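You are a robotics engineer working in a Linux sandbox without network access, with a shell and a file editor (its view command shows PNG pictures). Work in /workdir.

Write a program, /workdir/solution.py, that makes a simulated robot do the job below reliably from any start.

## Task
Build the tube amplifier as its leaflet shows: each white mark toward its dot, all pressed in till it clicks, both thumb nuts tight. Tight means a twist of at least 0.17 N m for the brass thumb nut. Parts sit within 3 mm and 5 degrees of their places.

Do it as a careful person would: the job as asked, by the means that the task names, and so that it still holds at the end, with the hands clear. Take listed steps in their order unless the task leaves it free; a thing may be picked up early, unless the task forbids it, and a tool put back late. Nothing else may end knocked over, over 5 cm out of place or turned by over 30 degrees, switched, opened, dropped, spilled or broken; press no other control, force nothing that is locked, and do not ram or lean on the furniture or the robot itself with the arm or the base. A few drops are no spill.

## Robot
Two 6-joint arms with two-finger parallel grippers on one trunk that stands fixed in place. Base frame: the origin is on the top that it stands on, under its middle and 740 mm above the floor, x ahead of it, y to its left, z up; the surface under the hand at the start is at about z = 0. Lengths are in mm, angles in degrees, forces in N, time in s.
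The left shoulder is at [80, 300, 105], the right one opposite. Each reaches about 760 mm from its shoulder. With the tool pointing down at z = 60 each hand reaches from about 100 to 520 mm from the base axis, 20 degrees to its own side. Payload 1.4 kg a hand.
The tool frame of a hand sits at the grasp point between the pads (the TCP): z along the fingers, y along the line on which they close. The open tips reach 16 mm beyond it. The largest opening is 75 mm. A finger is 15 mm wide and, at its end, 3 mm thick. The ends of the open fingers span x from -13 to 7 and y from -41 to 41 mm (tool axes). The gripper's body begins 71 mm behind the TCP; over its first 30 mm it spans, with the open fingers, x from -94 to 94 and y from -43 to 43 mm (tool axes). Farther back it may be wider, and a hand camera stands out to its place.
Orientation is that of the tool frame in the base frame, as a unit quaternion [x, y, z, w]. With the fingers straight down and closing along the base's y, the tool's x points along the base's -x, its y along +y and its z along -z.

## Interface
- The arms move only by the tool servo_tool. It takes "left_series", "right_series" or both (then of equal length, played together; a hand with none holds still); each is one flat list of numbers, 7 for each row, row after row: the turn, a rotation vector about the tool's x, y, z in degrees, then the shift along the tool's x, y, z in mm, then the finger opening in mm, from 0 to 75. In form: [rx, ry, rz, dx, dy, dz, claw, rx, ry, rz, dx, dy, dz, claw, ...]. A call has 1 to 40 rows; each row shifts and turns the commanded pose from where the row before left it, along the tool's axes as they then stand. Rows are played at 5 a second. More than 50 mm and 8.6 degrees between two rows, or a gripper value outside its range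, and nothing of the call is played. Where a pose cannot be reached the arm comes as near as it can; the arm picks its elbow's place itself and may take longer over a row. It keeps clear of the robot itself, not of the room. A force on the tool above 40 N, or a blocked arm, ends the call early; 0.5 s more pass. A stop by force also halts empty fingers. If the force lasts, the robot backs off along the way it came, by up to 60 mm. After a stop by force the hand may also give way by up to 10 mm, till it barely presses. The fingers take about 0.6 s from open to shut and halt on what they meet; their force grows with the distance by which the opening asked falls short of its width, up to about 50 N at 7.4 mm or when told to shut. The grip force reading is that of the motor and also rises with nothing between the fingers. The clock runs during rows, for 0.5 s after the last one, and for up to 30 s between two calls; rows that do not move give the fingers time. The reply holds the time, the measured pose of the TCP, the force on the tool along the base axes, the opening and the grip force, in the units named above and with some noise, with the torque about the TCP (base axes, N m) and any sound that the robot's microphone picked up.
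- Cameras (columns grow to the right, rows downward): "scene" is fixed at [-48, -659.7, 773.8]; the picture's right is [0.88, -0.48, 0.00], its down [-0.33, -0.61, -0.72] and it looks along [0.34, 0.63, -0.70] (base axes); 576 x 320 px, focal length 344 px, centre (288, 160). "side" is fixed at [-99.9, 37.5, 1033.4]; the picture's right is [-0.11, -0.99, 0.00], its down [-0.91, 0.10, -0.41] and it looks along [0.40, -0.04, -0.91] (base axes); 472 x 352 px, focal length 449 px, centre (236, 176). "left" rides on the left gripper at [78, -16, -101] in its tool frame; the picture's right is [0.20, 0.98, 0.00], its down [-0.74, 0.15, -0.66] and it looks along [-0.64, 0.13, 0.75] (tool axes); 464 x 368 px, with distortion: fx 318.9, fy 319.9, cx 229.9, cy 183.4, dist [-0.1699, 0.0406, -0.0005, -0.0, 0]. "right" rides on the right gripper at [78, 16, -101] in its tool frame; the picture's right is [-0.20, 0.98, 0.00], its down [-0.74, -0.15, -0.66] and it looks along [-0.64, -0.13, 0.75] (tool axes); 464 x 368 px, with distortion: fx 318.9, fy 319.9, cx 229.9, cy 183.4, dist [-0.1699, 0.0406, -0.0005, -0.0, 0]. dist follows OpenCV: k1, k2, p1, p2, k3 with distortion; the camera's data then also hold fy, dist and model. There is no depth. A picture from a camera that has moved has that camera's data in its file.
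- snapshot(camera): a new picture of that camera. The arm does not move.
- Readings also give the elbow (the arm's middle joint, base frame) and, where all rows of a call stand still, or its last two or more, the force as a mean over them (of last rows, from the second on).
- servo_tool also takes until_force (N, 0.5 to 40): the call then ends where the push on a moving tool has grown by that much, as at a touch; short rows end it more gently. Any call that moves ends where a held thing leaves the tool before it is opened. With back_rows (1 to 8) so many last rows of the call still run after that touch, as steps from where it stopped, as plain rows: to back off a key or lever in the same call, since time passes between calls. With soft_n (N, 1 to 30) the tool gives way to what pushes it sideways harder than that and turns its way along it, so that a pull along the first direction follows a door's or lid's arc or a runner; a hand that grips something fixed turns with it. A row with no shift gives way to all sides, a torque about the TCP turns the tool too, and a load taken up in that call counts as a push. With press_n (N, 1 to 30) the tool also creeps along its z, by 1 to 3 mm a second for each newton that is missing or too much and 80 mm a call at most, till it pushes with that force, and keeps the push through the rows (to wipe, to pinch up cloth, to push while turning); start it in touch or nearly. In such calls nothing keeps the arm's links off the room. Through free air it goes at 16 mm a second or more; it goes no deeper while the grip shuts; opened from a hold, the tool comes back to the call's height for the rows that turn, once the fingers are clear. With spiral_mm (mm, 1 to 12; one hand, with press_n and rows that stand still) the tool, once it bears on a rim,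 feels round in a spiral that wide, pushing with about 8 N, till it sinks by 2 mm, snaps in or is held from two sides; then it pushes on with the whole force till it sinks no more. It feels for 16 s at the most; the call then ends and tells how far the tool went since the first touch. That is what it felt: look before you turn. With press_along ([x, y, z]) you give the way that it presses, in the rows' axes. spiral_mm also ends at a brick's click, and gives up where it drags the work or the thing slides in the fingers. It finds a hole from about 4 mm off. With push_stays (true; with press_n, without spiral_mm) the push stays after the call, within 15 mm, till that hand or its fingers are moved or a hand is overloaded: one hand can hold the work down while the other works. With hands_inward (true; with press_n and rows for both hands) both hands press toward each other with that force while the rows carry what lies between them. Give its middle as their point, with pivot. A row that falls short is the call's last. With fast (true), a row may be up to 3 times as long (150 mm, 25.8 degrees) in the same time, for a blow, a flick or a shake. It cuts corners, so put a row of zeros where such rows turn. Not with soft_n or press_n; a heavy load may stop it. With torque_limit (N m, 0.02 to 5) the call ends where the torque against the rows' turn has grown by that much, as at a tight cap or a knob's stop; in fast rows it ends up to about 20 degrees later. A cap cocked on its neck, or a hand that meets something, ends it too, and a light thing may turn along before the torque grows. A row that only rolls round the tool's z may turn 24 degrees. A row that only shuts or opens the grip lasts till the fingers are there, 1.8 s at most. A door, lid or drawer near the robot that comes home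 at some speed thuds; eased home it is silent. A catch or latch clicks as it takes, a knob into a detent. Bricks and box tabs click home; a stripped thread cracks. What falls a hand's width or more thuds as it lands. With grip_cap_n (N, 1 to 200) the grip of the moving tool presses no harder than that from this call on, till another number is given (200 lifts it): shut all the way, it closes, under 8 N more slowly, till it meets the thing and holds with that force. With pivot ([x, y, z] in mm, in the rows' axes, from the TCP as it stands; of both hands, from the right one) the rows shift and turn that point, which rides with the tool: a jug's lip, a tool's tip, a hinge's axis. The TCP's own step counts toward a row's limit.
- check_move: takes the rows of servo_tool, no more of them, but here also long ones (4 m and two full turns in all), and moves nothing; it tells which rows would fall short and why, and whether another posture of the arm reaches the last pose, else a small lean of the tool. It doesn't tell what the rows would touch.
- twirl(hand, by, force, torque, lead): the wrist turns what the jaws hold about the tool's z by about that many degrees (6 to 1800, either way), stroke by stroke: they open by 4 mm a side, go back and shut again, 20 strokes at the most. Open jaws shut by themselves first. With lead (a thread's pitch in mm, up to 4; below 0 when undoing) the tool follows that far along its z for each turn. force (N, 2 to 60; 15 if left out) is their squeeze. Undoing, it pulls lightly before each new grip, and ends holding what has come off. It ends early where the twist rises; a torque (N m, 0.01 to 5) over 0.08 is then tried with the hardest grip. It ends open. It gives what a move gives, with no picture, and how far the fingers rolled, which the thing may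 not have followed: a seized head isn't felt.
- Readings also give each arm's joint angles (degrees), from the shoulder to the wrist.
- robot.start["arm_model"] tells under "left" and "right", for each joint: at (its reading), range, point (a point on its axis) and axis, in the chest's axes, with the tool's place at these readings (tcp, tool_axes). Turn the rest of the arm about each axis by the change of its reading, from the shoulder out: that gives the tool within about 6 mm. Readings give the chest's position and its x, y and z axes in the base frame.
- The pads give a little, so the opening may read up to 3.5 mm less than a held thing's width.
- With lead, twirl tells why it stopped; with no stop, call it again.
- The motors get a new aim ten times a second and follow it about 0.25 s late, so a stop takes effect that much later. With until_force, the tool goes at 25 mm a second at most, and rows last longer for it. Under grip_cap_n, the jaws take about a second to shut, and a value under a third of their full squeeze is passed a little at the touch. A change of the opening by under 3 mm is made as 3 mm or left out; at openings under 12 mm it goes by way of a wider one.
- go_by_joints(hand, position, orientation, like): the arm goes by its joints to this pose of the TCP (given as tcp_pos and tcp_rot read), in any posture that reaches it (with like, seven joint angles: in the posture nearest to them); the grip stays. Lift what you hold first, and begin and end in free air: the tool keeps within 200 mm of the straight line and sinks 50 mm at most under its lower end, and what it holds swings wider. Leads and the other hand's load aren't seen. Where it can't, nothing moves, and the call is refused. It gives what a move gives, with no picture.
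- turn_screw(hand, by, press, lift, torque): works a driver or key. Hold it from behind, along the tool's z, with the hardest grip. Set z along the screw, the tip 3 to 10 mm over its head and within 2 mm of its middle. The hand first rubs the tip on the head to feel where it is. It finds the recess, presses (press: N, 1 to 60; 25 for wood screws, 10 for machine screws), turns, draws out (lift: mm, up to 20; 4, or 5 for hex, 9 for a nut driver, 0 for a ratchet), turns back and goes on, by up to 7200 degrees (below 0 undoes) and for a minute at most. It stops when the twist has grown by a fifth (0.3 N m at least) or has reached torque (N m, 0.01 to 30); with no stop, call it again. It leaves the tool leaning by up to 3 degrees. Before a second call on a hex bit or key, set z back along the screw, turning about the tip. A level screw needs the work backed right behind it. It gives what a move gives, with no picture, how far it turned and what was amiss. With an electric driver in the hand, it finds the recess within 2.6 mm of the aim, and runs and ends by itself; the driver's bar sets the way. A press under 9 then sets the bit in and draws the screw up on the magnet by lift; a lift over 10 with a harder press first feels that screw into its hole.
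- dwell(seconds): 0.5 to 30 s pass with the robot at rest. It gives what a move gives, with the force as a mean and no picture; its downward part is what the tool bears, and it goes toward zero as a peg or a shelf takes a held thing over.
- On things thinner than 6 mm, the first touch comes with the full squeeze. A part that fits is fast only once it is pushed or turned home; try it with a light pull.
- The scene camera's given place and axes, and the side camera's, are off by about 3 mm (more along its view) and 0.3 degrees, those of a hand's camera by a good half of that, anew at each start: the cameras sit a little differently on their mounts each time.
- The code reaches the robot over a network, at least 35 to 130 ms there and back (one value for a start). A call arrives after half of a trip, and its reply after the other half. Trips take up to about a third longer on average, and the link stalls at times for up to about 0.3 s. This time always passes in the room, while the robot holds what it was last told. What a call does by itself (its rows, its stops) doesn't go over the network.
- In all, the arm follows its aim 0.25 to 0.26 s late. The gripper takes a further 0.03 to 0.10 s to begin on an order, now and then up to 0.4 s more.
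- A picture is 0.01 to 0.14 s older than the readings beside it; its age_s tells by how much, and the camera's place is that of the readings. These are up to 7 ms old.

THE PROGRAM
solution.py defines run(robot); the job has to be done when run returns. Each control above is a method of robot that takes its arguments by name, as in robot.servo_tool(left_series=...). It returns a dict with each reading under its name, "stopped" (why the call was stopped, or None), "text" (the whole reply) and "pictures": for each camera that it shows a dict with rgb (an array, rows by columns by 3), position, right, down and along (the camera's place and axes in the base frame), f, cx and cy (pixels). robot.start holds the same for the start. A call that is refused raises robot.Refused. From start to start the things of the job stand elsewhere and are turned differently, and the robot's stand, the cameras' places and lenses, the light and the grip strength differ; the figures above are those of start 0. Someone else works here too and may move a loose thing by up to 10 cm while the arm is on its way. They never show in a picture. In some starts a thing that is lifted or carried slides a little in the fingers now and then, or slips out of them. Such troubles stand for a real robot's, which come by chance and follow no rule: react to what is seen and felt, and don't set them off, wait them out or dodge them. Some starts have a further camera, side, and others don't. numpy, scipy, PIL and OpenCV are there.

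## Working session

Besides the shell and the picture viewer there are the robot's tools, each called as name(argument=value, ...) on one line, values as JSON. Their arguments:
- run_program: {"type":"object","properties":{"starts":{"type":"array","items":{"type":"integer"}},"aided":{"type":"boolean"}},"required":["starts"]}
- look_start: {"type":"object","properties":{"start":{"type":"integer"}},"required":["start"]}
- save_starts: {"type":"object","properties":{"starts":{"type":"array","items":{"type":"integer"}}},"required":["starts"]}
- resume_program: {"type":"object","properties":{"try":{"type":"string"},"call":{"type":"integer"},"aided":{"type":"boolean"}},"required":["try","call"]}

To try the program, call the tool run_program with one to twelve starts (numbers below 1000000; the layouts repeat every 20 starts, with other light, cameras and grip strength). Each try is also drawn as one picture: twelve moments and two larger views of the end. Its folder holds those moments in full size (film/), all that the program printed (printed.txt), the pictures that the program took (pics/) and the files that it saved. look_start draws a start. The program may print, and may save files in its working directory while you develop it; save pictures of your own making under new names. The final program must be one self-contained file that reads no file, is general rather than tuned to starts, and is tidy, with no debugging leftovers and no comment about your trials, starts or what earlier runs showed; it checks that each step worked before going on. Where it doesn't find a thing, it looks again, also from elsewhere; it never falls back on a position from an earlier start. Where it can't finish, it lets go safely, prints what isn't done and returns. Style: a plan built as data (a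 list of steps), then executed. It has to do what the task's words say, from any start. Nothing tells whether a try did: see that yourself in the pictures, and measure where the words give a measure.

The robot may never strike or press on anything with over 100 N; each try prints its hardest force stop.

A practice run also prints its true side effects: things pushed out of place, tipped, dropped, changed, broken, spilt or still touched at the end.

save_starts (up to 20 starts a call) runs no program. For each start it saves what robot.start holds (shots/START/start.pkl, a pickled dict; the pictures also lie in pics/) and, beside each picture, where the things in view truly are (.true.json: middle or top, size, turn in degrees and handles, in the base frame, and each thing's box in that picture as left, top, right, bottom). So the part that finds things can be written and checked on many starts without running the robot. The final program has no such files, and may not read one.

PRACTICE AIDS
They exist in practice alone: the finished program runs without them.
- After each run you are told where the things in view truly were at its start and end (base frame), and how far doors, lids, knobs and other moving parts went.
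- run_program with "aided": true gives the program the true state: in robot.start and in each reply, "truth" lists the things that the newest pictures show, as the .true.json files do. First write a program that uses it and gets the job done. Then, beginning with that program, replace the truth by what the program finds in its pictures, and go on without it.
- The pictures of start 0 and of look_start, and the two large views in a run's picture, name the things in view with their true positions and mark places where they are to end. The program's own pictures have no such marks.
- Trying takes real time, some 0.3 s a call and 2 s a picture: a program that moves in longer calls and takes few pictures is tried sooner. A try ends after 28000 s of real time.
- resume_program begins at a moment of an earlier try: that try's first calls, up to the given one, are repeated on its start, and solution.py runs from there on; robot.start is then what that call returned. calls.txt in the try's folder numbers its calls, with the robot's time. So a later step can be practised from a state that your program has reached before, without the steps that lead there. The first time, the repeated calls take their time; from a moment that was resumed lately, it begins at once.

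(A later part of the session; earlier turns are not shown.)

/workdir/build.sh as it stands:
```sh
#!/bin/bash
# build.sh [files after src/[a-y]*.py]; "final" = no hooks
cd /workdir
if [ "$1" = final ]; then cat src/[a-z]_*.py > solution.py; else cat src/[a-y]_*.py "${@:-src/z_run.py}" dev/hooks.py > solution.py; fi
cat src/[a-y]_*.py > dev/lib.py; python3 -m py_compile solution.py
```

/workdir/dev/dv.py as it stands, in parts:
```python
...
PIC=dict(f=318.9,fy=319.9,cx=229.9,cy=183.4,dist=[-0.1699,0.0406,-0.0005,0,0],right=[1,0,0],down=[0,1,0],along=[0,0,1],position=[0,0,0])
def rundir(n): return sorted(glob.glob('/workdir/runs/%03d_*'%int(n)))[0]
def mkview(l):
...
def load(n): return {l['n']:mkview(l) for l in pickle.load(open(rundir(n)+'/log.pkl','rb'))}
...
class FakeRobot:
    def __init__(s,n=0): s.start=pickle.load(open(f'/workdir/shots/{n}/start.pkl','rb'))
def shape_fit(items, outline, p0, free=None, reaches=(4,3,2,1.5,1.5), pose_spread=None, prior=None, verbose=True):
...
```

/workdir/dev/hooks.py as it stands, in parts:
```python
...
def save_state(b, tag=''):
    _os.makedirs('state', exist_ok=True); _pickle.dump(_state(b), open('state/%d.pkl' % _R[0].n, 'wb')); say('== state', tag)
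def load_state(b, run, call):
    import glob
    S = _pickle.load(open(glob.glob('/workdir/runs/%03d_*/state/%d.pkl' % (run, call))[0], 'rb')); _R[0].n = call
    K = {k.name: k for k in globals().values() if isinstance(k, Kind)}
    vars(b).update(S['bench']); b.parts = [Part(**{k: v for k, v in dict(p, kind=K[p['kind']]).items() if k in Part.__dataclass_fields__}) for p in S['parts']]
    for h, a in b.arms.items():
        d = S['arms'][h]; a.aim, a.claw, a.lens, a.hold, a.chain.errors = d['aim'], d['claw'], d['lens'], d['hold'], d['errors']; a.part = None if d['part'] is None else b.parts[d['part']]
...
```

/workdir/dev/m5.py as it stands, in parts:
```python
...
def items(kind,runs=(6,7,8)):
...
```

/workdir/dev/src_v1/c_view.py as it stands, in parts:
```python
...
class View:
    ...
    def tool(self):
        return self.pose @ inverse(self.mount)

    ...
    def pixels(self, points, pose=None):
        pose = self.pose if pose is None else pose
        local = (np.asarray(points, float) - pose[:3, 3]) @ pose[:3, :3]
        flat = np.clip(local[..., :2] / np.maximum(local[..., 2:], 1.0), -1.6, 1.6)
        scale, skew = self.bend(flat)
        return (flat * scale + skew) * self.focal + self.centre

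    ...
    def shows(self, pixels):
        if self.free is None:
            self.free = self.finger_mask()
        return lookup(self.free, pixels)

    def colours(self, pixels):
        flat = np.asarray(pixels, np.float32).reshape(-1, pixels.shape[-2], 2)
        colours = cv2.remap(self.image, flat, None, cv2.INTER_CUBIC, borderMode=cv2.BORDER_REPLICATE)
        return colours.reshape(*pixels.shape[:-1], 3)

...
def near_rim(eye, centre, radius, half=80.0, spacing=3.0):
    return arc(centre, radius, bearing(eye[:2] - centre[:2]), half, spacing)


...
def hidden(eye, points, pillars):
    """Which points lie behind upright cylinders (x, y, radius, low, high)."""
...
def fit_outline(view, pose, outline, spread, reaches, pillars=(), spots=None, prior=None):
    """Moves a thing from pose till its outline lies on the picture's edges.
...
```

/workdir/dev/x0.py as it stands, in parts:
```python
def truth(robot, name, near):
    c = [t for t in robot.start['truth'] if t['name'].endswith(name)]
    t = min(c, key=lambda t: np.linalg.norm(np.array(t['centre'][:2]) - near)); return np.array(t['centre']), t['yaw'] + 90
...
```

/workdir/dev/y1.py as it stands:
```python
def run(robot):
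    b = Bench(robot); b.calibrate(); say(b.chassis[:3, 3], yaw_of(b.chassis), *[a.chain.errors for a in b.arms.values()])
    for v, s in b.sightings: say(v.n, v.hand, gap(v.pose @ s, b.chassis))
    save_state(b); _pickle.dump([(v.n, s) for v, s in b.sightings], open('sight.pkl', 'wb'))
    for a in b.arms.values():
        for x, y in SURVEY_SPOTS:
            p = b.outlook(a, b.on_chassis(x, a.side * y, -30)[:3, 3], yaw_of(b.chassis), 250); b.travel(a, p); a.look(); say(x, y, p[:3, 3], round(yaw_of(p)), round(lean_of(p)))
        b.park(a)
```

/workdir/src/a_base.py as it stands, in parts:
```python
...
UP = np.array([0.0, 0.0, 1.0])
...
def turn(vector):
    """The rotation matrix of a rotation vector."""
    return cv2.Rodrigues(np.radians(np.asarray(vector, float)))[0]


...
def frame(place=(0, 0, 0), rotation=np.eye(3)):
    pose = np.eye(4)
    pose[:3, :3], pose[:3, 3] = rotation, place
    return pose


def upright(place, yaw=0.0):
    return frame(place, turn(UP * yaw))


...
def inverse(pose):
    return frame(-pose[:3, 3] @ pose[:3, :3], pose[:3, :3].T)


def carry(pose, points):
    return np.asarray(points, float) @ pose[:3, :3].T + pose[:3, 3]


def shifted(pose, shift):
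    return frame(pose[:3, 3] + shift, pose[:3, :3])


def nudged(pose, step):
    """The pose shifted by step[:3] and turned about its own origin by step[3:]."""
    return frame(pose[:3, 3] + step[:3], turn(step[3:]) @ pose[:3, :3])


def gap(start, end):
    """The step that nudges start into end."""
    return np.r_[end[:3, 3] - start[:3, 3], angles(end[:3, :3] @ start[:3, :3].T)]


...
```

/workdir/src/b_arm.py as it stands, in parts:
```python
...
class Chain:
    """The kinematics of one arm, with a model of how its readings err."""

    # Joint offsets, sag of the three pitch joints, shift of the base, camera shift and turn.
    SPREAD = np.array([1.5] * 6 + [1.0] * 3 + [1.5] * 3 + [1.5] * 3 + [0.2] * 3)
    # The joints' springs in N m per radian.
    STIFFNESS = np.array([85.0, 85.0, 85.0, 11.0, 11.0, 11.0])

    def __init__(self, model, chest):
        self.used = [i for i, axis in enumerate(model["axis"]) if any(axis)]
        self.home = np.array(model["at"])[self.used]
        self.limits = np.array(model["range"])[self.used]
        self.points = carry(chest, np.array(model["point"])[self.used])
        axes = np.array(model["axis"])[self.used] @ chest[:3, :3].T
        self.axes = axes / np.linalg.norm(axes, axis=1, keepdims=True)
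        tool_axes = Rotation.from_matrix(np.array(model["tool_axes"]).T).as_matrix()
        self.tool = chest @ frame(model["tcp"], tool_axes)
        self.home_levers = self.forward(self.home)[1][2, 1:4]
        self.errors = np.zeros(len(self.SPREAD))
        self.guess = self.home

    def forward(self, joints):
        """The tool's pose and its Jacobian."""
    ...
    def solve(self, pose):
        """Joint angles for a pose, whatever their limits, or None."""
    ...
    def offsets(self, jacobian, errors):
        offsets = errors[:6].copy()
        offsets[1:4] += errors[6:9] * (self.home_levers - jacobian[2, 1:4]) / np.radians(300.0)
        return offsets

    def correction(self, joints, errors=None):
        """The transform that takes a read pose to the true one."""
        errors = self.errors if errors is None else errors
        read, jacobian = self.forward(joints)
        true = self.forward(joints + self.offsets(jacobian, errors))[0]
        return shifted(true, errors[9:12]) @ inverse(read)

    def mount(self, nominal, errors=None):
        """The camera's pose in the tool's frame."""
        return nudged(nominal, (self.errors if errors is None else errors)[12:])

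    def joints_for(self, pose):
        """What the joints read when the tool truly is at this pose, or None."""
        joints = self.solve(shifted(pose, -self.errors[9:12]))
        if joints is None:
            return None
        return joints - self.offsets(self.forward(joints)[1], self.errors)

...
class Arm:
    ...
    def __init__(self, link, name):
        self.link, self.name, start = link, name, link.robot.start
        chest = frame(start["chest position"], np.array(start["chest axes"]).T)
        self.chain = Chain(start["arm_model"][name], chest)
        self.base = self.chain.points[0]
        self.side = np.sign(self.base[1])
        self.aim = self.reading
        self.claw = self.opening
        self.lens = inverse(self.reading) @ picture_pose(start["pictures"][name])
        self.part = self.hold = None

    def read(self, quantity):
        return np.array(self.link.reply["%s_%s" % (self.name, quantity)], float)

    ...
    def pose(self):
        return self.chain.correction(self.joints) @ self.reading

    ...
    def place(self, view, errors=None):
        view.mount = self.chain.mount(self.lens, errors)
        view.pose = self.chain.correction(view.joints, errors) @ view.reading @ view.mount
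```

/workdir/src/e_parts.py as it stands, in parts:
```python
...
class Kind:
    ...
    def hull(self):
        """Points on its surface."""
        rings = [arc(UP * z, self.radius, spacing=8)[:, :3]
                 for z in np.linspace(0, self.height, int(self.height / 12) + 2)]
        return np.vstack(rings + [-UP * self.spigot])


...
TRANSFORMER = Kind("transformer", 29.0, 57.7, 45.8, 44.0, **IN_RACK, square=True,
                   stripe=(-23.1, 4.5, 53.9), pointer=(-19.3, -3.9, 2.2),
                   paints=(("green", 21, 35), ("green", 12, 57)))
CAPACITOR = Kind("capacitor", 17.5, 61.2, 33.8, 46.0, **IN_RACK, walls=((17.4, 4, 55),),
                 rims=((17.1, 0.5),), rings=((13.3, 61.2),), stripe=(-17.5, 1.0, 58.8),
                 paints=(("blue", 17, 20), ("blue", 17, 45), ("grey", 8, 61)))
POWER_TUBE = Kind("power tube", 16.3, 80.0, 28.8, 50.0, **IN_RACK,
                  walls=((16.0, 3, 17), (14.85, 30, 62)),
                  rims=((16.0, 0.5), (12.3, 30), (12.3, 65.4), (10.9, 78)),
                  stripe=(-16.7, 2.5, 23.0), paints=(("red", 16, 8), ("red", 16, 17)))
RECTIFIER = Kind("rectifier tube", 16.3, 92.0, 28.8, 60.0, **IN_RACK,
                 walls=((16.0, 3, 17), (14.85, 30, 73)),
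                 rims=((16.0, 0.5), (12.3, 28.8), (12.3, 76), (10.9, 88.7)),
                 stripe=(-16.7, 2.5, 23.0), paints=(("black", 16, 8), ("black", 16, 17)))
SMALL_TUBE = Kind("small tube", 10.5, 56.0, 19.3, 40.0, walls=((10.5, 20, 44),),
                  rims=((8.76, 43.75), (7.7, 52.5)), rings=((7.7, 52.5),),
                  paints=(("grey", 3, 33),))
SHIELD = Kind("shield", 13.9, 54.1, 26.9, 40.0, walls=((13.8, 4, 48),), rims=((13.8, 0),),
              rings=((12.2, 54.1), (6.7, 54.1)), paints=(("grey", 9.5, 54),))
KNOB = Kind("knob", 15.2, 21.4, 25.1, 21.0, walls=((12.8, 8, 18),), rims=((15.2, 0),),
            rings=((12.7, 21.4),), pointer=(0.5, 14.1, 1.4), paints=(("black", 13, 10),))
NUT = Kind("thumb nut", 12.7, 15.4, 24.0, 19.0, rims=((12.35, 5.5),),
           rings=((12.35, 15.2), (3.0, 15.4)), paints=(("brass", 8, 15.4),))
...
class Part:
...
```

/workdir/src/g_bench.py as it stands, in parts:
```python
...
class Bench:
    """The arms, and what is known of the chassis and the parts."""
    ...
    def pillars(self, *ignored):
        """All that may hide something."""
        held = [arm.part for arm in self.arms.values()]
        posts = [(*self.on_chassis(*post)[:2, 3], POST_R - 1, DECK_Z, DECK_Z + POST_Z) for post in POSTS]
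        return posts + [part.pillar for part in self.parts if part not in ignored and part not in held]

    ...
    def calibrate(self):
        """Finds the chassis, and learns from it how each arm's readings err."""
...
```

run_program(starts=[1,2,3,5,9,14], aided=true)

```text
start 1: the program ran to its end; ended at 82 s after 50 calls; force stops 0; side effects: none; picture: runs/019_start1/film.png
truly, at the start (base frame, mm): amplifier chassis middle [355.0, -30.0, 97.0], turned -90.0 degrees; guard bar middle [203.0, -30.0, 24.0], turned -90.0 degrees; output transformer middle [420.0, 348.0, 47.0], turned -73.0 degrees; can capacitor middle [420.0, 273.0, 49.0], turned -87.0 degrees; red-based power tube middle [420.0, 198.0, 58.0], turned -101.0 degrees; control knob middle [265.0, 348.0, 20.0], turned -115.0 degrees; output transformer middle [420.0, -333.0, 47.0], turned -68.0 degrees; can capacitor middle [420.0, -408.0, 49.0], turned -82.0 degrees; red-based power tube middle [420.0, -258.0, 58.0], turned -96.0 degrees; control knob middle [265.0, -408.0, 20.0], turned -110.0 degrees; black-based rectifier tube middle [345.0, -258.0, 64.0], turned -63.0 degrees; small tube middle [345.0, 198.0, 37.0], turned -77.0 degrees; tube shield middle [265.0, 273.0, 36.0], turned -91.0 degrees; small tube middle [345.0, 273.0, 37.0], turned -105.0 degrees; tube shield middle [265.0, -333.0, 36.0], turned -119.0 degrees; small tube middle [345.0, -333.0, 37.0], turned -72.0 degrees
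truly, at the end (base frame, mm): amplifier chassis middle [355.0, -30.0, 97.0], turned -90.0 degrees; guard bar middle [203.0, -30.0, 24.0], turned -90.0 degrees; output transformer middle [420.0, 348.0, 47.0], turned -73.0 degrees; can capacitor middle [420.0, 273.0, 49.0], turned -87.0 degrees; red-based power tube middle [420.0, 198.0, 58.0], turned -101.0 degrees; control knob middle [265.0, 348.0, 20.0], turned -115.0 degrees; output transformer middle [420.0, -333.0, 47.0], turned -68.0 degrees; can capacitor middle [420.0, -408.0, 49.0], turned -82.0 degrees; red-based power tube middle [420.0, -258.0, 58.0], turned -96.0 degrees; control knob middle [265.0, -408.0, 20.0], turned -110.0 degrees; black-based rectifier tube middle [345.0, -258.0, 64.0], turned -63.0 degrees; small tube middle [345.0, 198.0, 37.0], turned -77.0 degrees; tube shield middle [265.0, 273.0, 36.0], turned -91.0 degrees; small tube middle [345.0, 273.0, 37.0], turned -105.0 degrees; tube shield middle [265.0, -333.0, 36.0], turned -119.0 degrees; small tube middle [345.0, -333.0, 37.0], turned -72.0 degrees

start 2: the program ran to its end; ended at 82 s after 50 calls; force stops 0; side effects: none; picture: runs/019_start2/film.png
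truly, at the start (base frame, mm): amplifier chassis middle [357.0, -28.0, 97.0], turned -91.0 degrees; guard bar middle [205.0, -25.0, 24.0], turned -91.0 degrees; output transformer middle [427.0, 349.0, 47.0], turned -74.0 degrees; can capacitor middle [426.0, 274.0, 49.0], turned -88.0 degrees; red-based power tube middle [425.0, 199.0, 58.0], turned -102.0 degrees; control knob middle [272.0, 352.0, 20.0], turned -116.0 degrees; output transformer middle [417.0, -332.0, 47.0], turned -69.0 degrees; can capacitor middle [416.0, -407.0, 49.0], turned -83.0 degrees; red-based power tube middle [418.0, -257.0, 58.0], turned -97.0 degrees; control knob middle [261.0, -404.0, 20.0], turned -111.0 degrees; black-based rectifier tube middle [343.0, -255.0, 64.0], turned -64.0 degrees; small tube middle [350.0, 201.0, 37.0], turned -78.0 degrees; tube shield middle [271.0, 277.0, 36.0], turned -92.0 degrees; small tube middle [351.0, 276.0, 37.0], turned -106.0 degrees; tube shield middle [262.0, -329.0, 36.0], turned -120.0 degrees; small tube middle [342.0, -330.0, 37.0], turned -73.0 degrees
truly, at the end (base frame, mm): amplifier chassis middle [357.0, -28.0, 97.0], turned -91.0 degrees; guard bar middle [205.0, -25.0, 24.0], turned -91.0 degrees; output transformer middle [427.0, 349.0, 47.0], turned -74.0 degrees; can capacitor middle [426.0, 274.0, 49.0], turned -88.0 degrees; red-based power tube middle [425.0, 199.0, 58.0], turned -102.0 degrees; control knob middle [272.0, 352.0, 20.0], turned -116.0 degrees; output transformer middle [417.0, -332.0, 47.0], turned -69.0 degrees; can capacitor middle [416.0, -407.0, 49.0], turned -83.0 degrees; red-based power tube middle [418.0, -257.0, 58.0], turned -97.0 degrees; control knob middle [261.0, -404.0, 20.0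], turned -111.0 degrees; black-based rectifier tube middle [343.0, -255.0, 64.0], turned -64.0 degrees; small tube middle [350.0, 201.0, 37.0], turned -78.0 degrees; tube shield middle [271.0, 277.0, 36.0], turned -92.0 degrees; small tube middle [351.0, 276.0, 37.0], turned -106.0 degrees; tube shield middle [262.0, -329.0, 36.0], turned -120.0 degrees; small tube middle [342.0, -330.0, 37.0], turned -73.0 degrees

start 3: the program ran to its end; ended at 84 s after 50 calls; force stops 0; side effects: none; picture: runs/019_start3/film.png
truly, at the start (base frame, mm): amplifier chassis middle [349.0, -38.0, 97.0], turned -89.0 degrees; guard bar middle [197.0, -39.0, 24.0], turned -89.0 degrees; output transformer middle [411.0, 341.0, 47.0], turned -72.0 degrees; can capacitor middle [411.0, 266.0, 49.0], turned -86.0 degrees; red-based power tube middle [412.0, 191.0, 58.0], turned -100.0 degrees; control knob middle [256.0, 339.0, 20.0], turned -114.0 degrees; output transformer middle [417.0, -340.0, 47.0], turned -67.0 degrees; can capacitor middle [418.0, -415.0, 49.0], turned -81.0 degrees; red-based power tube middle [416.0, -265.0, 58.0], turned -95.0 degrees; control knob middle [263.0, -417.0, 20.0], turned -109.0 degrees; black-based rectifier tube middle [341.0, -266.0, 64.0], turned -62.0 degrees; small tube middle [337.0, 190.0, 37.0], turned -76.0 degrees; tube shield middle [256.0, 264.0, 36.0], turned -90.0 degrees; small tube middle [336.0, 265.0, 37.0], turned -104.0 degrees; tube shield middle [262.0, -342.0, 36.0], turned -118.0 degrees; small tube middle [342.0, -341.0, 37.0], turned -71.0 degrees
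truly, at the end (base frame, mm): amplifier chassis middle [349.0, -38.0, 97.0], turned -89.0 degrees; guard bar middle [197.0, -39.0, 24.0], turned -89.0 degrees; output transformer middle [411.0, 341.0, 47.0], turned -72.0 degrees; can capacitor middle [411.0, 266.0, 49.0], turned -86.0 degrees; red-based power tube middle [412.0, 191.0, 58.0], turned -100.0 degrees; control knob middle [256.0, 339.0, 20.0], turned -114.0 degrees; output transformer middle [417.0, -340.0, 47.0], turned -67.0 degrees; can capacitor middle [418.0, -415.0, 49.0], turned -81.0 degrees; red-based power tube middle [416.0, -265.0, 58.0], turned -95.0 degrees; control knob middle [263.0, -417.0, 20.0], turned -109.0 degrees; black-based rectifier tube middle [341.0, -266.0, 64.0], turned -62.0 degrees; small tube middle [337.0, 190.0, 37.0], turned -76.0 degrees; tube shield middle [256.0, 264.0, 36.0], turned -90.0 degrees; small tube middle [336.0, 265.0, 37.0], turned -104.0 degrees; tube shield middle [262.0, -342.0, 36.0], turned -118.0 degrees; small tube middle [342.0, -341.0, 37.0], turned -71.0 degrees

start 5: the program ran to its end; ended at 81 s after 50 calls; force stops 0; side effects: none; picture: runs/019_start5/film.png
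truly, at the start (base frame, mm): amplifier chassis middle [359.0, -33.0, 97.0], turned -91.0 degrees; guard bar middle [207.0, -30.0, 24.0], turned -91.0 degrees; output transformer middle [434.0, 343.0, 47.0], turned -74.0 degrees; can capacitor middle [432.0, 268.0, 49.0], turned -88.0 degrees; red-based power tube middle [430.0, 193.0, 58.0], turned -102.0 degrees; control knob middle [279.0, 347.0, 20.0], turned -116.0 degrees; output transformer middle [417.0, -338.0, 47.0], turned -69.0 degrees; can capacitor middle [415.0, -413.0, 49.0], turned -83.0 degrees; red-based power tube middle [418.0, -263.0, 58.0], turned -97.0 degrees; control knob middle [260.0, -409.0, 20.0], turned -111.0 degrees; black-based rectifier tube middle [343.0, -261.0, 64.0], turned -64.0 degrees; small tube middle [355.0, 195.0, 37.0], turned -78.0 degrees; tube shield middle [277.0, 272.0, 36.0], turned -92.0 degrees; small tube middle [357.0, 270.0, 37.0], turned -106.0 degrees; tube shield middle [262.0, -334.0, 36.0], turned -120.0 degrees; small tube middle [342.0, -336.0, 37.0], turned -73.0 degrees
truly, at the end (base frame, mm): amplifier chassis middle [359.0, -33.0, 97.0], turned -91.0 degrees; guard bar middle [207.0, -30.0, 24.0], turned -91.0 degrees; output transformer middle [434.0, 343.0, 47.0], turned -74.0 degrees; can capacitor middle [432.0, 268.0, 49.0], turned -88.0 degrees; red-based power tube middle [430.0, 193.0, 58.0], turned -102.0 degrees; control knob middle [279.0, 347.0, 20.0], turned -116.0 degrees; output transformer middle [417.0, -338.0, 47.0], turned -69.0 degrees; can capacitor middle [415.0, -413.0, 49.0], turned -83.0 degrees; red-based power tube middle [418.0, -263.0, 58.0], turned -97.0 degrees; control knob middle [260.0, -409.0, 20.0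], turned -111.0 degrees; black-based rectifier tube middle [343.0, -261.0, 64.0], turned -64.0 degrees; small tube middle [355.0, 195.0, 37.0], turned -78.0 degrees; tube shield middle [277.0, 272.0, 36.0], turned -92.0 degrees; small tube middle [357.0, 270.0, 37.0], turned -106.0 degrees; tube shield middle [262.0, -334.0, 36.0], turned -120.0 degrees; small tube middle [342.0, -336.0, 37.0], turned -73.0 degrees

start 9: the program ran to its end; ended at 82 s after 50 calls; force stops 0; side effects: none; picture: runs/019_start9/film.png
truly, at the start (base frame, mm): amplifier chassis middle [346.0, -14.0, 97.0], turned -89.0 degrees; guard bar middle [194.0, -18.0, 24.0], turned -89.0 degrees; output transformer middle [401.0, 365.0, 47.0], turned -72.0 degrees; can capacitor middle [403.0, 290.0, 49.0], turned -86.0 degrees; red-based power tube middle [405.0, 215.0, 58.0], turned -100.0 degrees; control knob middle [247.0, 361.0, 20.0], turned -114.0 degrees; output transformer middle [419.0, -316.0, 47.0], turned -67.0 degrees; can capacitor middle [421.0, -391.0, 49.0], turned -81.0 degrees; red-based power tube middle [417.0, -241.0, 58.0], turned -95.0 degrees; control knob middle [266.0, -394.0, 20.0], turned -109.0 degrees; black-based rectifier tube middle [342.0, -243.0, 64.0], turned -62.0 degrees; small tube middle [330.0, 213.0, 37.0], turned -76.0 degrees; tube shield middle [248.0, 286.0, 36.0], turned -90.0 degrees; small tube middle [328.0, 288.0, 37.0], turned -104.0 degrees; tube shield middle [264.0, -319.0, 36.0], turned -118.0 degrees; small tube middle [344.0, -317.0, 37.0], turned -71.0 degrees
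truly, at the end (base frame, mm): amplifier chassis middle [346.0, -14.0, 97.0], turned -89.0 degrees; guard bar middle [194.0, -18.0, 24.0], turned -89.0 degrees; output transformer middle [401.0, 365.0, 47.0], turned -72.0 degrees; can capacitor middle [403.0, 290.0, 49.0], turned -86.0 degrees; red-based power tube middle [405.0, 215.0, 58.0], turned -100.0 degrees; control knob middle [247.0, 361.0, 20.0], turned -114.0 degrees; output transformer middle [419.0, -316.0, 47.0], turned -67.0 degrees; can capacitor middle [421.0, -391.0, 49.0], turned -81.0 degrees; red-based power tube middle [417.0, -241.0, 58.0], turned -95.0 degrees; control knob middle [266.0, -394.0, 20.0], turned -109.0 degrees; black-based rectifier tube middle [342.0, -243.0, 64.0], turned -62.0 degrees; small tube middle [330.0, 213.0, 37.0], turned -76.0 degrees; tube shield middle [248.0, 286.0, 36.0], turned -90.0 degrees; small tube middle [328.0, 288.0, 37.0], turned -104.0 degrees; tube shield middle [264.0, -319.0, 36.0], turned -118.0 degrees; small tube middle [344.0, -317.0, 37.0], turned -71.0 degrees

start 14: the program crashed; ended at 0 s after 1 calls; force stops 0; side effects: none; picture: runs/019_start14/film.png
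truly, at the start (base frame, mm): amplifier chassis middle [355.0, -30.0, 97.0], turned -90.0 degrees; guard bar middle [203.0, -30.0, 24.0], turned -90.0 degrees; output transformer middle [420.0, 348.0, 47.0], turned -73.0 degrees; can capacitor middle [420.0, 273.0, 49.0], turned -87.0 degrees; red-based power tube middle [420.0, 198.0, 58.0], turned -101.0 degrees; control knob middle [265.0, 348.0, 20.0], turned -115.0 degrees; output transformer middle [420.0, -333.0, 47.0], turned -68.0 degrees; can capacitor middle [420.0, -408.0, 49.0], turned -82.0 degrees; red-based power tube middle [420.0, -258.0, 58.0], turned -96.0 degrees; control knob middle [265.0, -408.0, 20.0], turned -110.0 degrees; black-based rectifier tube middle [345.0, -258.0, 64.0], turned -63.0 degrees; small tube middle [345.0, 198.0, 37.0], turned -77.0 degrees; tube shield middle [265.0, 273.0, 36.0], turned -91.0 degrees; small tube middle [345.0, 273.0, 37.0], turned -105.0 degrees; tube shield middle [265.0, -333.0, 36.0], turned -119.0 degrees; small tube middle [345.0, -333.0, 37.0], turned -72.0 degrees
truly, at the end (base frame, mm): amplifier chassis middle [355.0, -30.0, 97.0], turned -90.0 degrees; guard bar middle [203.0, -30.0, 24.0], turned -90.0 degrees; output transformer middle [420.0, 348.0, 47.0], turned -73.0 degrees; can capacitor middle [420.0, 273.0, 49.0], turned -87.0 degrees; red-based power tube middle [420.0, 198.0, 58.0], turned -101.0 degrees; control knob middle [265.0, 348.0, 20.0], turned -115.0 degrees; output transformer middle [420.0, -333.0, 47.0], turned -68.0 degrees; can capacitor middle [420.0, -408.0, 49.0], turned -82.0 degrees; red-based power tube middle [420.0, -258.0, 58.0], turned -96.0 degrees; control knob middle [265.0, -408.0, 20.0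], turned -110.0 degrees; black-based rectifier tube middle [345.0, -258.0, 64.0], turned -63.0 degrees; small tube middle [345.0, 198.0, 37.0], turned -77.0 degrees; tube shield middle [265.0, 273.0, 36.0], turned -91.0 degrees; small tube middle [345.0, 273.0, 37.0], turned -105.0 degrees; tube shield middle [265.0, -333.0, 36.0], turned -119.0 degrees; small tube middle [345.0, -333.0, 37.0], turned -72.0 degrees
Traceback (most recent call last):
  File "solution.py", line 1059, in run
    try: _run(r)
         ~~~~^^^
  File "solution.py", line 990, in run
    b = Bench(robot); b.calibrate(); say(b.chassis[:3, 3], yaw_of(b.chassis), *[a.chain.errors for a in b.arms.values()])
                      ~~~~~~~~~~~^^
  File "solution.py", line 969, in calibrate
    arm.move(risen, within_reach(arm, (260, arm.base[1], 215), 0, 12))
    ~~~~~~~~^^^^^^^^^^^^^^^^^^^^^^^^^^^^^^^^^^^^^^^^^^^^^^^^^^^^^^^^^^
  File "solution.py", line 308, in move
    self.play(self.aims_through(poses, step), rest)
    ~~~~~~~~~^^^^^^^^^^^^^^^^^^^^^^^^^^^^^^^^^^^^^^
  File "solution.py", line 298, in play
    self.link.play({self: aims}, rest, **options)
    ~~~~~~~~~~~~~~^^^^^^^^^^^^^^^^^^^^^^^^^^^^^^^
  File "solution.py", line 1033, in _play2
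    try: _play(s, aims, rest, **o)
         ~~~~~^^^^^^^^^^^^^^^^^^^^
  File "solution.py", line 250, in play
    raise Stopped(stopped)
<run_path>.Stopped: 75.1 is not a number from 0 to 75
```

```bash
cd /workdir; sed -i 's/        self.claw = self.opening$/        self.claw = self.OPEN/' src/b_arm.py; python3 - <<'E'
s=open('/workdir/dev/dv.py').read()
s=s.replace("def rundir(n): return sorted(glob.glob('/workdir/runs/%03d_*'%int(n)))[0]","def rundir(n): return sorted(glob.glob('/workdir/runs/%03d_start%s'%(n if isinstance(n,tuple) else (int(n),'*'))))[0]\ndef pk(n,f): return pickle.load(open(rundir(n)+'/'+f+'.pkl','rb'))")
s=s.replace("    def __init__(s,n=0): s.start=","    Refused=KeyError\n    def __init__(s,n=0): s.start=")
open('/workdir/dev/dv.py','w').write(s)
E
./build.sh dev/y1.py; cd dev; cat > t1.py <<'E'
from dv import *
from scipy.optimize import least_squares
for st in (1,2,3,5,9):
    run=(19,st); V=load(run); S=pk(run,'sight'); T=pk(run,'truth0'); c=[t for t in T if 'chassis' in t['name']][0]
    C=upright(c['centre'],c['yaw']+90)@upright([2,0,61-97]); B=Bench(FakeRobot(st))
    print(st,C[:3,3],c['yaw']+90, open(rundir(run)+'/out.txt').readline()[:40])
    for h,a in B.arms.items():
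        W=[(V[n],s) for n,s in S if V[n].hand==h]
        for name,sp in (('tight',[1.5]*3+[.01]*3),('shift',[20]*3+[.01]*3),('rigid',[20]*3+[2]*3)):
            spread=np.r_[[2.5]*6,[1]*3,sp[:3],[1.5]*3,[.2]*3,sp[3:]]
            def res(e,raw=False):
                o=[]
                for v,s in W:
                    a.place(v,e[:18]); P=frame(a.base,turn(e[18:]))@frame(-a.base)@v.pose
                    o.append(gap(P,C@inverse(s)))
                o=np.array(o)
                return o if raw else np.r_[(o/([.7]*3+[.18]*3)).ravel(),e/spread]
            r=least_squares(res,np.zeros(21)); o=res(r.x,True)
            print('  ',h[0],name,'%5.1f'%(2*r.cost),'%.2f %.2f'%(np.sqrt((o[:,:3]**2).mean()),np.sqrt((o[:,3:]**2).mean())),np.round(r.x[:15],1),np.round(r.x[18:],1))
E
python3 t1.py
```

```text
1 [357. -30.  61.] 0.0 [32] [349.4 -24.5  61. ] 1.2862761943988
   l tight  87.1 0.79 0.15 [-1.   0.9  0.5  3.2  0.1 -0.4  0.  -0.4 -0.3  7.2 -0.3  0.3 -6.  -0.5  2.9] [-0.  0.  0.]
   l shift  36.2 0.42 0.11 [-0.1  0.1  0.2  4.4  0.1  0.5  0.5 -0.8  0.2 16.2 -0.4 -5.4 -4.8 -1.6  2.2] [ 0. -0.  0.]
   l rigid  27.7 0.35 0.08 [-0.  -0.1  1.   3.8 -0.6  0.7  0.4 -0.1  0.4 20.4  2.  -3.6 -4.7 -1.8  2.1] [ 0.5 -0.8  0. ]
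   r tight  95.7 1.04 0.24 [-0.4  0.4 -0.3  0.4 -1.7 -2.9  0.4  1.  -1.2  0.5  1.2 -1.1 -0.  -1.5 -1.3] [-0. -0. -0.]
   r shift  91.6 1.01 0.23 [-0.5  0.5 -1.3  1.4 -1.7 -3.   0.3  0.7 -1.4  1.   2.2 -5.6  0.3 -1.6 -1.8] [-0. -0. -0.]
   r rigid  72.8 1.00 0.18 [-0.3  0.8 -0.7  1.2 -2.3 -2.9  0.3  0.7 -1.4  4.9  1.  -5.2  0.1 -1.5 -1.6] [-0.1 -1.2 -0.2]
2 [359.   -28.03  61.  ] -1.0 [32] [361.9 -26.9  61. ] -0.576467617515
   l tight  15.0 0.37 0.09 [ 1.   0.  -0.2  0.   2.6  1.9  0.3  0.2  0.3 -0.2 -0.1  0.  -1.2  0.3  0.1] [ 0. -0. -0.]
   l shift  15.0 0.37 0.09 [ 1.   0.  -0.3  0.   2.6  1.9  0.3  0.2  0.3 -0.4 -0.3  0.  -1.1  0.4  0.1] [ 0. -0. -0.]
   l rigid  11.5 0.35 0.06 [ 0.6  0.3 -0.  -0.1  2.3  1.9  0.3  0.2  0.4  1.5  0.3  0.2 -1.3  0.3  0.2] [-0.1 -0.6 -0.4]
   r tight  30.6 0.38 0.14 [ 0.9 -0.1 -0.  -1.1  1.2  1.4  0.6  0.2  0.1 -2.5  1.1 -0.1  2.4  1.2 -1.5] [-0. -0.  0.]
   r shift  23.9 0.31 0.15 [ 0.6  0.1 -0.2 -1.1  1.2  1.   0.4  0.3  0.  -5.   2.4  0.2  2.2  0.5 -1.3] [-0. -0.  0.]
   r rigid  12.3 0.33 0.08 [ 0.3  0.6  0.1 -1.1  0.8  1.1  0.5  0.1  0.1 -2.2  1.7  0.2  2.   0.5 -1. ] [ 0.1 -1.   0.2]
3 [351.   -37.97  61.  ] 1.0 [32] [338.1 -23.4  61. ] 3.4707370627239
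   l tight 211.2 1.42 0.18 [-2.7  1.3  1.4  5.7 -1.3 -0.8 -0.2  0.3 -0.8 14.  -1.6  2.3 -2.1  1.8 -1.4] [-0.  0.  0.]
   l shift  34.0 0.54 0.11 [-1.1 -0.1  1.7  7.1 -1.1  0.9  0.8 -0.4 -0.  28.9 -2.1 -3.6 -0.1  0.2 -1.1] [ 0. -0.  0.]
   l rigid  31.2 0.51 0.10 [-0.7 -0.4  1.9  6.9 -1.6  1.   0.6  0.1  0.1 31.5 -0.6 -2.8  0.   0.  -1.2] [ 0.4 -0.4  0.4]
   r tight  23.0 0.49 0.11 [ 0.1 -0.  -0.2 -0.3 -0.5  2.1  0.2  0.4 -0.5  0.1 -2.3 -0.   0.8  0.7 -0.9] [ 0. -0.  0.]
   r shift  19.0 0.42 0.11 [ 0.3  0.  -0.2 -0.3 -0.5  2.3  0.3  0.5 -0.5  0.5 -4.  -0.   0.4  1.3 -0.9] [-0. -0.  0.]
   r rigid  14.0 0.42 0.08 [ 0.2  0.2  0.  -0.4 -0.7  2.4  0.3  0.4 -0.4  2.4 -4.4  0.   0.2  1.3 -0.7] [ 0.  -0.6  0.1]
5 [361.   -33.03  61.  ] -1.0 [32] [360.5 -37.5  61. ] -2.179047988792
   l tight  28.6 0.52 0.11 [ 0.3 -0.2  0.3 -0.4  0.6  0.4  0.6 -0.   0.3 -2.9 -1.1 -0.3 -1.6 -1.5  0.6] [ 0. -0. -0.]
   l shift  18.8 0.43 0.11 [-0.2  0.2 -0.3 -0.3  0.6 -0.1  0.3 -0.   0.1 -6.6 -2.6 -0.4 -1.8 -0.7  0.9] [ 0. -0.  0.]
   l rigid  15.0 0.43 0.07 [-0.1  0.4  0.1 -0.5  0.3  0.   0.3  0.   0.2 -4.4 -1.7  0.  -1.9 -0.8  0.9] [-0.  -0.6  0.1]
   r tight  23.2 0.42 0.11 [ 0.2  0.2  0.2  1.1 -0.6 -1.7  0.1  0.3  0.3  3.1 -0.2 -0.3 -2.  -0.7  0.7] [-0. -0.  0.]
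   r shift  14.5 0.31 0.10 [ 0.6 -0.1  0.1  1.5 -0.6 -1.3  0.3  0.2  0.3  6.2 -0.7 -2.3 -1.5 -0.1  0.2] [-0. -0.  0.]
   r rigid  11.4 0.34 0.08 [ 0.3  0.   0.4  1.4 -0.8 -1.3  0.2  0.2  0.3  7.9 -1.5 -2.  -1.6 -0.   0.3] [-0.1 -0.5  0.2]
9 [348.   -13.97  61.  ] 1.0 [32] [329.9 -18.   61. ] 1.2664188072574
   l tight 103.3 0.99 0.14 [-0.4  0.7  0.3  3.  -0.7 -2.  -0.1  0.1 -0.3  9.4  2.3  1.1 -1.4  2.1 -0.1] [-0.  0.  0.]
   l shift  16.7 0.29 0.10 [ 0.9 -0.1  0.7  3.6 -0.6 -0.6  0.5 -0.1  0.3 19.8  4.9 -1.8 -0.8  0.2 -0.4] [ 0. -0. -0.]
   l rigid  15.6 0.32 0.09 [ 0.6 -0.2  0.9  3.4 -0.9 -0.6  0.5  0.1  0.3 21.2  5.9 -1.4 -0.7  0.1 -0.5] [ 0.2 -0.3 -0.4]
   r tight 107.2 0.97 0.18 [-0.7  1.   0.5  4.   1.3 -3.  -0.2 -0.3  0.1  8.5  3.8  0.3 -0.7 -1.2 -0.2] [-0. -0. -0.]
   r shift  33.5 0.38 0.16 [-0.1 -0.   0.9  4.7  1.4 -2.3  0.4 -0.4  0.3 17.1  5.5 -3.5  1.3 -0.5 -1.4] [-0. -0. -0.]
   r rigid  17.0 0.35 0.08 [-0.1  0.1  1.3  4.5  0.6 -2.2  0.2  0.1  0.5 21.7  3.6 -2.8  1.4 -0.2 -1.2] [-0.3 -1.1 -0. ]
```

```bash
cd /workdir; python3 - <<'E'
s=open('src/b_arm.py').read()
s=s.replace('''    # Joint offsets, sag of the three pitch joints, shift of the base, camera shift and turn.
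    SPREAD = np.array([1.5] * 6 + [1.0] * 3 + [1.5] * 3 + [1.5] * 3 + [0.2] * 3)''','''    # Joint offsets, sag of the three pitch joints, shift and turn of the base and of the camera.
    SPREAD = np.repeat([0.7, 3.0, 0.7, 3.0, 0.7, 1.8, 0.2], 3)''')
s=s.replace('''        read, jacobian = self.forward(joints)
        true = self.forward(joints + self.offsets(jacobian, errors))[0]
        return shifted(true, errors[9:12]) @ inverse(read)
''','''        read, jacobian = self.forward(joints)
        true = self.forward(joints + self.offsets(jacobian, errors))[0]
        return self.footing(errors) @ true @ inverse(read)
''')
s=s.replace('''    def correction(self''','''    def footing(self, errors):
        """The base's displacement, given that the TCP is read about right at the start."""
        drift = self.home_jacobian[:3] @ errors[:6]
        return nudged(frame(self.tool[:3, 3]), errors[9:15]) @ frame(-self.tool[:3, 3] - drift)

    def correction(self''')
s=s.replace("self.home_levers = self.forward(self.home)[1][2, 1:4]","self.home_jacobian = self.forward(self.home)[1]")
s=s.replace("(self.home_levers - jacobian[2, 1:4])","(self.home_jacobian - jacobian)[2, 1:4]")
s=s.replace("errors)[12:])","errors)[15:])").replace("self.solve(shifted(pose, -self.errors[9:12]))","self.solve(inverse(self.footing(self.errors)) @ pose)")
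open('src/b_arm.py','w').write(s)
E
./build.sh dev/y1.py; cd dev; cat > t1.py <<'E'
from dv import *
for st in (1,2,3,5,9):
    run=(19,st); V=load(run); S=pk(run,'sight'); T=pk(run,'truth0'); c=[t for t in T if 'chassis' in t['name']][0]
    C=upright(c['centre'],c['yaw']+90)@upright([2,0,61-97]); B=Bench(FakeRobot(st)); W=[(V[n],s) for n,s in S]
    t=time.time(); K=calibrate(B.arms,W); o=np.array([gap(v.pose@s,K) for v,s in W]); print(st,gap(C,K)[[0,1,5]],'%.2f %.2f'%(np.sqrt((o[:,:3]**2).mean()),np.sqrt((o[:,3:]**2).mean())),round(time.time()-t,1))
    for a in B.arms.values(): print('   ',np.round(a.chain.errors[:18],1))
    if st==1: print(np.c_[[n for n,s in S],o][7:])
    pickle.dump((K,{h:a.chain.errors for h,a in B.arms.items()}),open(rundir(run)+'/cal2.pkl','wb'))
# friction
for st in (2,9):
  B=Bench(FakeRobot(st)); J=pk((19,st),'joints')
  for h in ('right',):
    c=B.arms[h].chain; print(st,h)
    for n,hh,poses,aim,q,rd,part,w in J[:26]:
        if hh!=h: continue
        Q=np.array([c.solve(p) for p in poses]); last=Q[-1]-Q[max(0,len(Q)-3)]
        print(n,np.round(Q[-1]-c.solve(rd),2),np.round(last,1))
E
python3 t1.py
```

```text
1 [-0.73 -1.15 -0.08] 0.40 0.15 0.6
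    [ 0.   0.1  0.2  4.4 -0.5  0.7  0.3 -0.1  0.2 -0.6 -1.1  0.5  0.4 -0.7 -0.  -4.9 -2.1  2.2]
    [-0.3  0.6 -0.   0.5 -2.2 -2.9  0.3  0.3 -0.7  0.6  1.1  0.2 -0.1 -1.  -0.3  0.1 -1.5 -1.9]
[[19.    0.14 -0.79  0.07 -0.04  0.04 -0.2 ]
 [21.    0.54  0.19  0.07 -0.05 -0.18 -0.04]
 [23.   -0.62 -0.09  0.13 -0.12 -0.13 -0.02]
 [25.   -0.35  0.01 -0.35 -0.02 -0.16  0.04]
 [27.    0.38 -0.32  0.58  0.15  0.73  0.09]
 [29.    0.83  0.57  0.    0.05 -0.09  0.02]
 [31.   -0.01 -0.04  0.19  0.03 -0.22 -0.02]]
2 [-0.97 -1.71  0.03] 0.41 0.08 0.6
    [ 0.5  0.3 -0.  -0.1  2.4  1.9  0.3  0.1  0.3 -0.3 -1.5  1.3 -0.1 -0.5 -0.5 -1.5  0.3 -0.2]
    [ 0.3  0.4  0.1 -1.2  0.9  1.   0.4  0.   0.1  0.3  1.5  0.9  0.  -0.8  0.3  2.   0.6 -1.5]
3 [ 0.14  0.41 -0.73] 0.52 0.09 0.6
    [-0.2 -0.2  0.6  8.  -1.6  1.   0.5  0.1 -0.1 -0.1 -0.9 -1.1  0.3 -0.3  0.1  0.3 -0.2 -0.9]
    [-0.2  0.2  0.1 -0.4 -0.7  2.4  0.3  0.2 -0.3  0.1  0.9  1.1  0.  -0.5 -0.2  0.1  1.5 -1.2]
5 [ 1.68 -1.46 -0.33] 0.38 0.08 0.6
    [ 0.1  0.3  0.  -0.5  0.3 -0.   0.3  0.   0.1  0.  -1.2  0.6  0.  -0.5 -0.1 -2.1 -0.9  0.8]
    [ 0.1  0.1  0.1  1.6 -0.8 -1.3  0.2  0.1  0.2 -0.   1.2  0.2 -0.1 -0.4  0.1 -1.7  0.   0.3]
9 [0.5  0.43 0.59] 0.42 0.09 0.6
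    [ 0.2 -0.1  0.3  4.  -0.8 -0.6  0.4  0.   0.1  0.1 -0.6  0.4  0.1 -0.2 -0.2 -0.7  0.  -0.6]
    [ 0.2  0.2  0.5  5.2  0.7 -2.3  0.1  0.   0.2 -0.1  0.6  1.2 -0.3 -0.9  0.2  1.5 -0.2 -1.6]
2 right
2 [-0.26 -0.19 -0.06  0.31  0.03 -0.26] [-0.3 -8.1  3.   2.2 -0.1 -0.3]
18 [ 0.07  0.28 -0.48  0.31  0.1   0.16] [ 5.3  6.2 -6.3  0.6  1.8  3.6]
20 [-0.2   0.15  0.14  0.   -0.22 -0.03] [-5.5  6.   0.2  0.2 -5.8  2.6]
22 [-0.04  0.35 -0.35  0.12 -0.05 -0.11] [ -0.7   1.5  -1.6  -0.2  -2.8 -11.5]
24 [-0.08  0.17 -0.2   0.46  0.42  0.29] [-0.2  1.2 -1.9  3.1  2.5 11.7]
26 [-0.01  0.27  0.34 -0.27 -0.08 -0.14] [-0.8  4.   4.4 -2.6 -1.4 -0.6]
28 [-0.19 -0.08 -0.13  0.67 -0.35 -0.21] [ -8.5  -6.3   1.4   2.   -3.8 -13. ]
30 [-0.06  0.29 -0.49  0.07 -0.11 -0.12] [ -6.2   5.2  -2.4   0.1  -3.2 -14.2]
32 [-0.37 -0.19 -0.32  0.56 -0.17 -0.08] [-0.9 -1.1 -0.8  1.5  3.3 10.2]
42 [-0.03  0.08 -0.23  0.22 -0.03 -0.07] [-6.3  5.6 -1.   0.5 -0.1 -6. ]
44 [ 0.1  -0.12  0.14  0.44  0.35  0.01] [ 8.6 -1.4  1.1  0.4  1.2  8.5]
46 [ 0.47 -0.23  0.22  0.5   0.73  0.69] [ 7.8 -3.8  3.6  0.6  1.   7.7]
9 right
2 [ 0.2  -0.35  0.4  -0.11  0.16  0.06] [-0.2 -8.2  3.2  2.2 -0.1 -0.2]
18 [ 0.17  0.53 -0.55  0.32  0.26  0.15] [ 5.3  6.2 -6.3  0.6  1.8  3.6]
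20 [ 0.25 -0.17  0.41 -0.1  -0.05  0.59] [-2.4  5.   0.5 -2.2 -7.4  6.3]
22 [-0.11  0.4  -0.28 -0.26 -0.38 -0.32] [ -0.6   0.7  -0.6  -1.3  -2.4 -11.5]
24 [-0.18  0.27 -0.1   0.12  0.09  0.06] [-0.2  1.2 -2.   3.4  2.4 11.8]
26 [-0.15 -0.32  0.14 -0.2  -0.28 -0.45] [ 0.  -1.3  9.3 -8.   0.   0. ]
28 [-0.23 -0.67  0.82 -0.37 -0.15 -0.36] [ -7.4  -6.    3.6   0.6  -2.3 -12.3]
30 [-0.3   0.29  0.02 -0.37 -0.52 -0.52] [ -8.4   3.4  -0.6  -1.7  -5.1 -16.1]
32 [0.12 0.06 0.05 0.1  0.52 0.52] [-1.5  0.7 -2.   2.   2.6  9.2]
42 [ 0.68  0.1   0.25 -0.24 -0.07  0.52] [-7.3  0.5  3.2 -1.4 -0.7 -7.9]
44 [ 0.2  -0.66  0.69 -0.01  0.42  0.13] [ 9.7 -1.5  1.   0.4  1.4  9.6]
46 [ 0.27  0.2   0.51 -0.04 -0.23  0.43] [ 7.7  1.7  1.   2.6 -1.   7.7]
```

```bash
cd /workdir
cd dev; cat >> dv.py <<'E'
NOM={TRANSFORMER:[(420,348,17),(420,-333,22)],CAPACITOR:[(420,273,3),(420,-408,8)],POWER_TUBE:[(420,198,-11),(420,-258,-6)],RECTIFIER:[(345,-258,27)],SMALL_TUBE:[(345,198,0),(345,273,0),(345,-333,0)],SHIELD:[(265,273,0),(265,198,0),(265,-333,0)],KNOB:[(265,348,-25),(265,-408,-20)],NUT:[(265,-258,0),(205,-258,0)]}
def nominal(C): return [Part(k,C@upright([x-357,y+30,k.stands[0]-61],w)) for k,l in NOM.items() for x,y,w in l]
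def survey(st,run=19):
    V=load((run,st)); B=Bench(FakeRobot(st)); C,E=pk((run,st),'cal2'); B.chassis=C
    for h,a in B.arms.items(): a.chain.errors=E[h]
    for v in V.values(): B.arms[v.hand].place(v)
    return B,V
E
cat > t1.py <<'E'
from dv import *
from collections import defaultdict
H=defaultdict(list); G=defaultdict(list)
for st in (1,2,3,5,9):
    B,V=survey(st); P=nominal(B.chassis); B.parts=P
    for n,v in V.items():
        if n<33: continue
        for p in P:
            k=p.kind; pts=carry(p.pose,k.hull()); pil=B.pillars(p)
            if (v.shows(v.pixels(pts))&~hidden(v.eye,pts,pil)).mean()<.9 or np.linalg.norm(v.eye-p.place)>400: continue
            f=fit_outline(v,p.pose,k.outline,[4,4,3,.3,.3,3],(7,4,3,2),pil); G[k.name].append(np.r_[gap(p.pose,f.pose)[[0,1,2,5]],f.support,f.count])
            for i,(name,r,z) in enumerate(k.paints):
                q=carry(f.pose,near_rim(carry(inverse(f.pose),v.eye),UP*z,r,55,r/4)[:,:3]); c=np.median(v.colours(v.pixels(q)[None])[0],0)
                H[k.name,i,name].append(cv2.cvtColor(c[None,None].astype(np.float32)/255,cv2.COLOR_RGB2HSV)[0,0])
        for name,pts in (('mat',[(-160,260,-52),(-160,-300,-52)]),('rack',[(25,270,-35),(25,-340,-35)]),('table',[(130,300,-61),(130,-340,-61)]),('deck',[(-70,90,0),(-70,-90,0)])):
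            px=v.pixels(carry(B.chassis,pts))
            for c in v.colours(px[None])[0][v.shows(px)]: H[name].append(cv2.cvtColor(c[None,None].astype(np.float32)/255,cv2.COLOR_RGB2HSV)[0,0])
for k,h in H.items():
    h=np.array(h); h[:,0]=np.where(h[:,0]>300,h[:,0]-360,h[:,0]); print(k,len(h),np.percentile(h,3,0),np.median(h,0),np.percentile(h,97,0))
for k,g in G.items(): print(k,len(g),np.mean(g,0),np.std(g,0),np.min(g,0)[4:])
E
python3 t1.py
```

```text
('transformer', 0, 'green') 15 [81.27  0.32  0.13] [111.09   0.43   0.19] [129.13   0.47   0.26]
('transformer', 1, 'green') 15 [117.73   0.3    0.25] [128.3    0.41   0.33] [143.77   0.46   0.49]
('capacitor', 0, 'blue') 19 [224.89   0.42   0.19] [229.49   0.54   0.26] [238.9    0.69   0.35]
('capacitor', 1, 'blue') 19 [221.22   0.47   0.22] [226.98   0.58   0.33] [234.77   0.7    0.43]
('capacitor', 2, 'grey') 19 [8.55 0.05 0.42] [28.61  0.16  0.52] [244.62   0.21   0.65]
('small tube', 0, 'grey') 38 [-24.63   0.03   0.12] [31.25  0.11  0.16] [271.36   0.22   0.27]
rack 26 [24.13  0.2   0.25] [28.25  0.54  0.45] [30.02  0.61  0.61]
table 30 [15.1   0.07  0.16] [87.25  0.26  0.36] [241.35   0.53   0.7 ]
('power tube', 0, 'red') 10 [3.38 0.8  0.18] [7.67 0.87 0.28] [9.31 0.89 0.36]
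('power tube', 1, 'red') 10 [3.29 0.79 0.21] [6.97 0.85 0.32] [8.46 0.87 0.41]
('shield', 0, 'grey') 32 [13.69  0.04  0.38] [30.62  0.12  0.52] [257.72   0.17   0.69]
('knob', 0, 'black') 28 [207.2    0.31   0.03] [218.81   0.45   0.06] [235.5    0.67   0.09]
deck 40 [-26.97   0.22   0.23] [3.27 0.47 0.39] [14.88  0.53  0.47]
mat 15 [207.03   0.22   0.31] [214.96   0.3    0.45] [222.97   0.43   0.52]
('rectifier tube', 0, 'black') 15 [-14.83   0.12   0.05] [17.65  0.43  0.12] [291.57   0.57   0.19]
('rectifier tube', 1, 'black') 15 [-25.44   0.17   0.05] [16.77  0.4   0.13] [270.61   0.48   0.19]
('thumb nut', 0, 'brass') 25 [35.62  0.71  0.37] [37.53  0.76  0.47] [40.06  0.8   0.78]
transformer 15 [ -0.36   0.53   1.82   0.3    0.96 104.07] [0.68 1.05 0.4  0.26 0.03 3.91] [ 0.88 97.  ]
capacitor 19 [ 0.51 -0.02  2.26  0.01  0.91 97.32] [0.53 1.01 0.72 0.64 0.05 5.02] [ 0.82 88.  ]
small tube 38 [ 1.58  0.26  1.02 -0.    0.82 33.58] [0.79 0.99 0.63 0.   0.09 4.15] [ 0.56 23.  ]
power tube 10 [ 2.61 -0.28 -1.98 -0.14  0.92 71.3 ] [0.79 0.32 0.35 0.31 0.05 4.1 ] [ 0.85 66.  ]
shield 32 [ 1.26  0.4  -0.82  0.    0.82 57.81] [ 0.76  0.62  0.46  0.    0.1  10.38] [ 0.54 30.  ]
knob 28 [ 1.39  0.18  0.53 -0.34  0.9  49.57] [0.69 1.14 0.84 0.64 0.04 2.64] [ 0.78 43.  ]
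rectifier tube 15 [-0.27  0.31  0.57  0.09  0.93 78.13] [0.78 0.49 0.22 0.24 0.02 1.93] [ 0.88 74.  ]
thumb nut 25 [ 0.61  0.03 -0.01  0.    0.93 38.32] [0.73 0.53 0.81 0.   0.05 2.07] [ 0.8 33. ]
```

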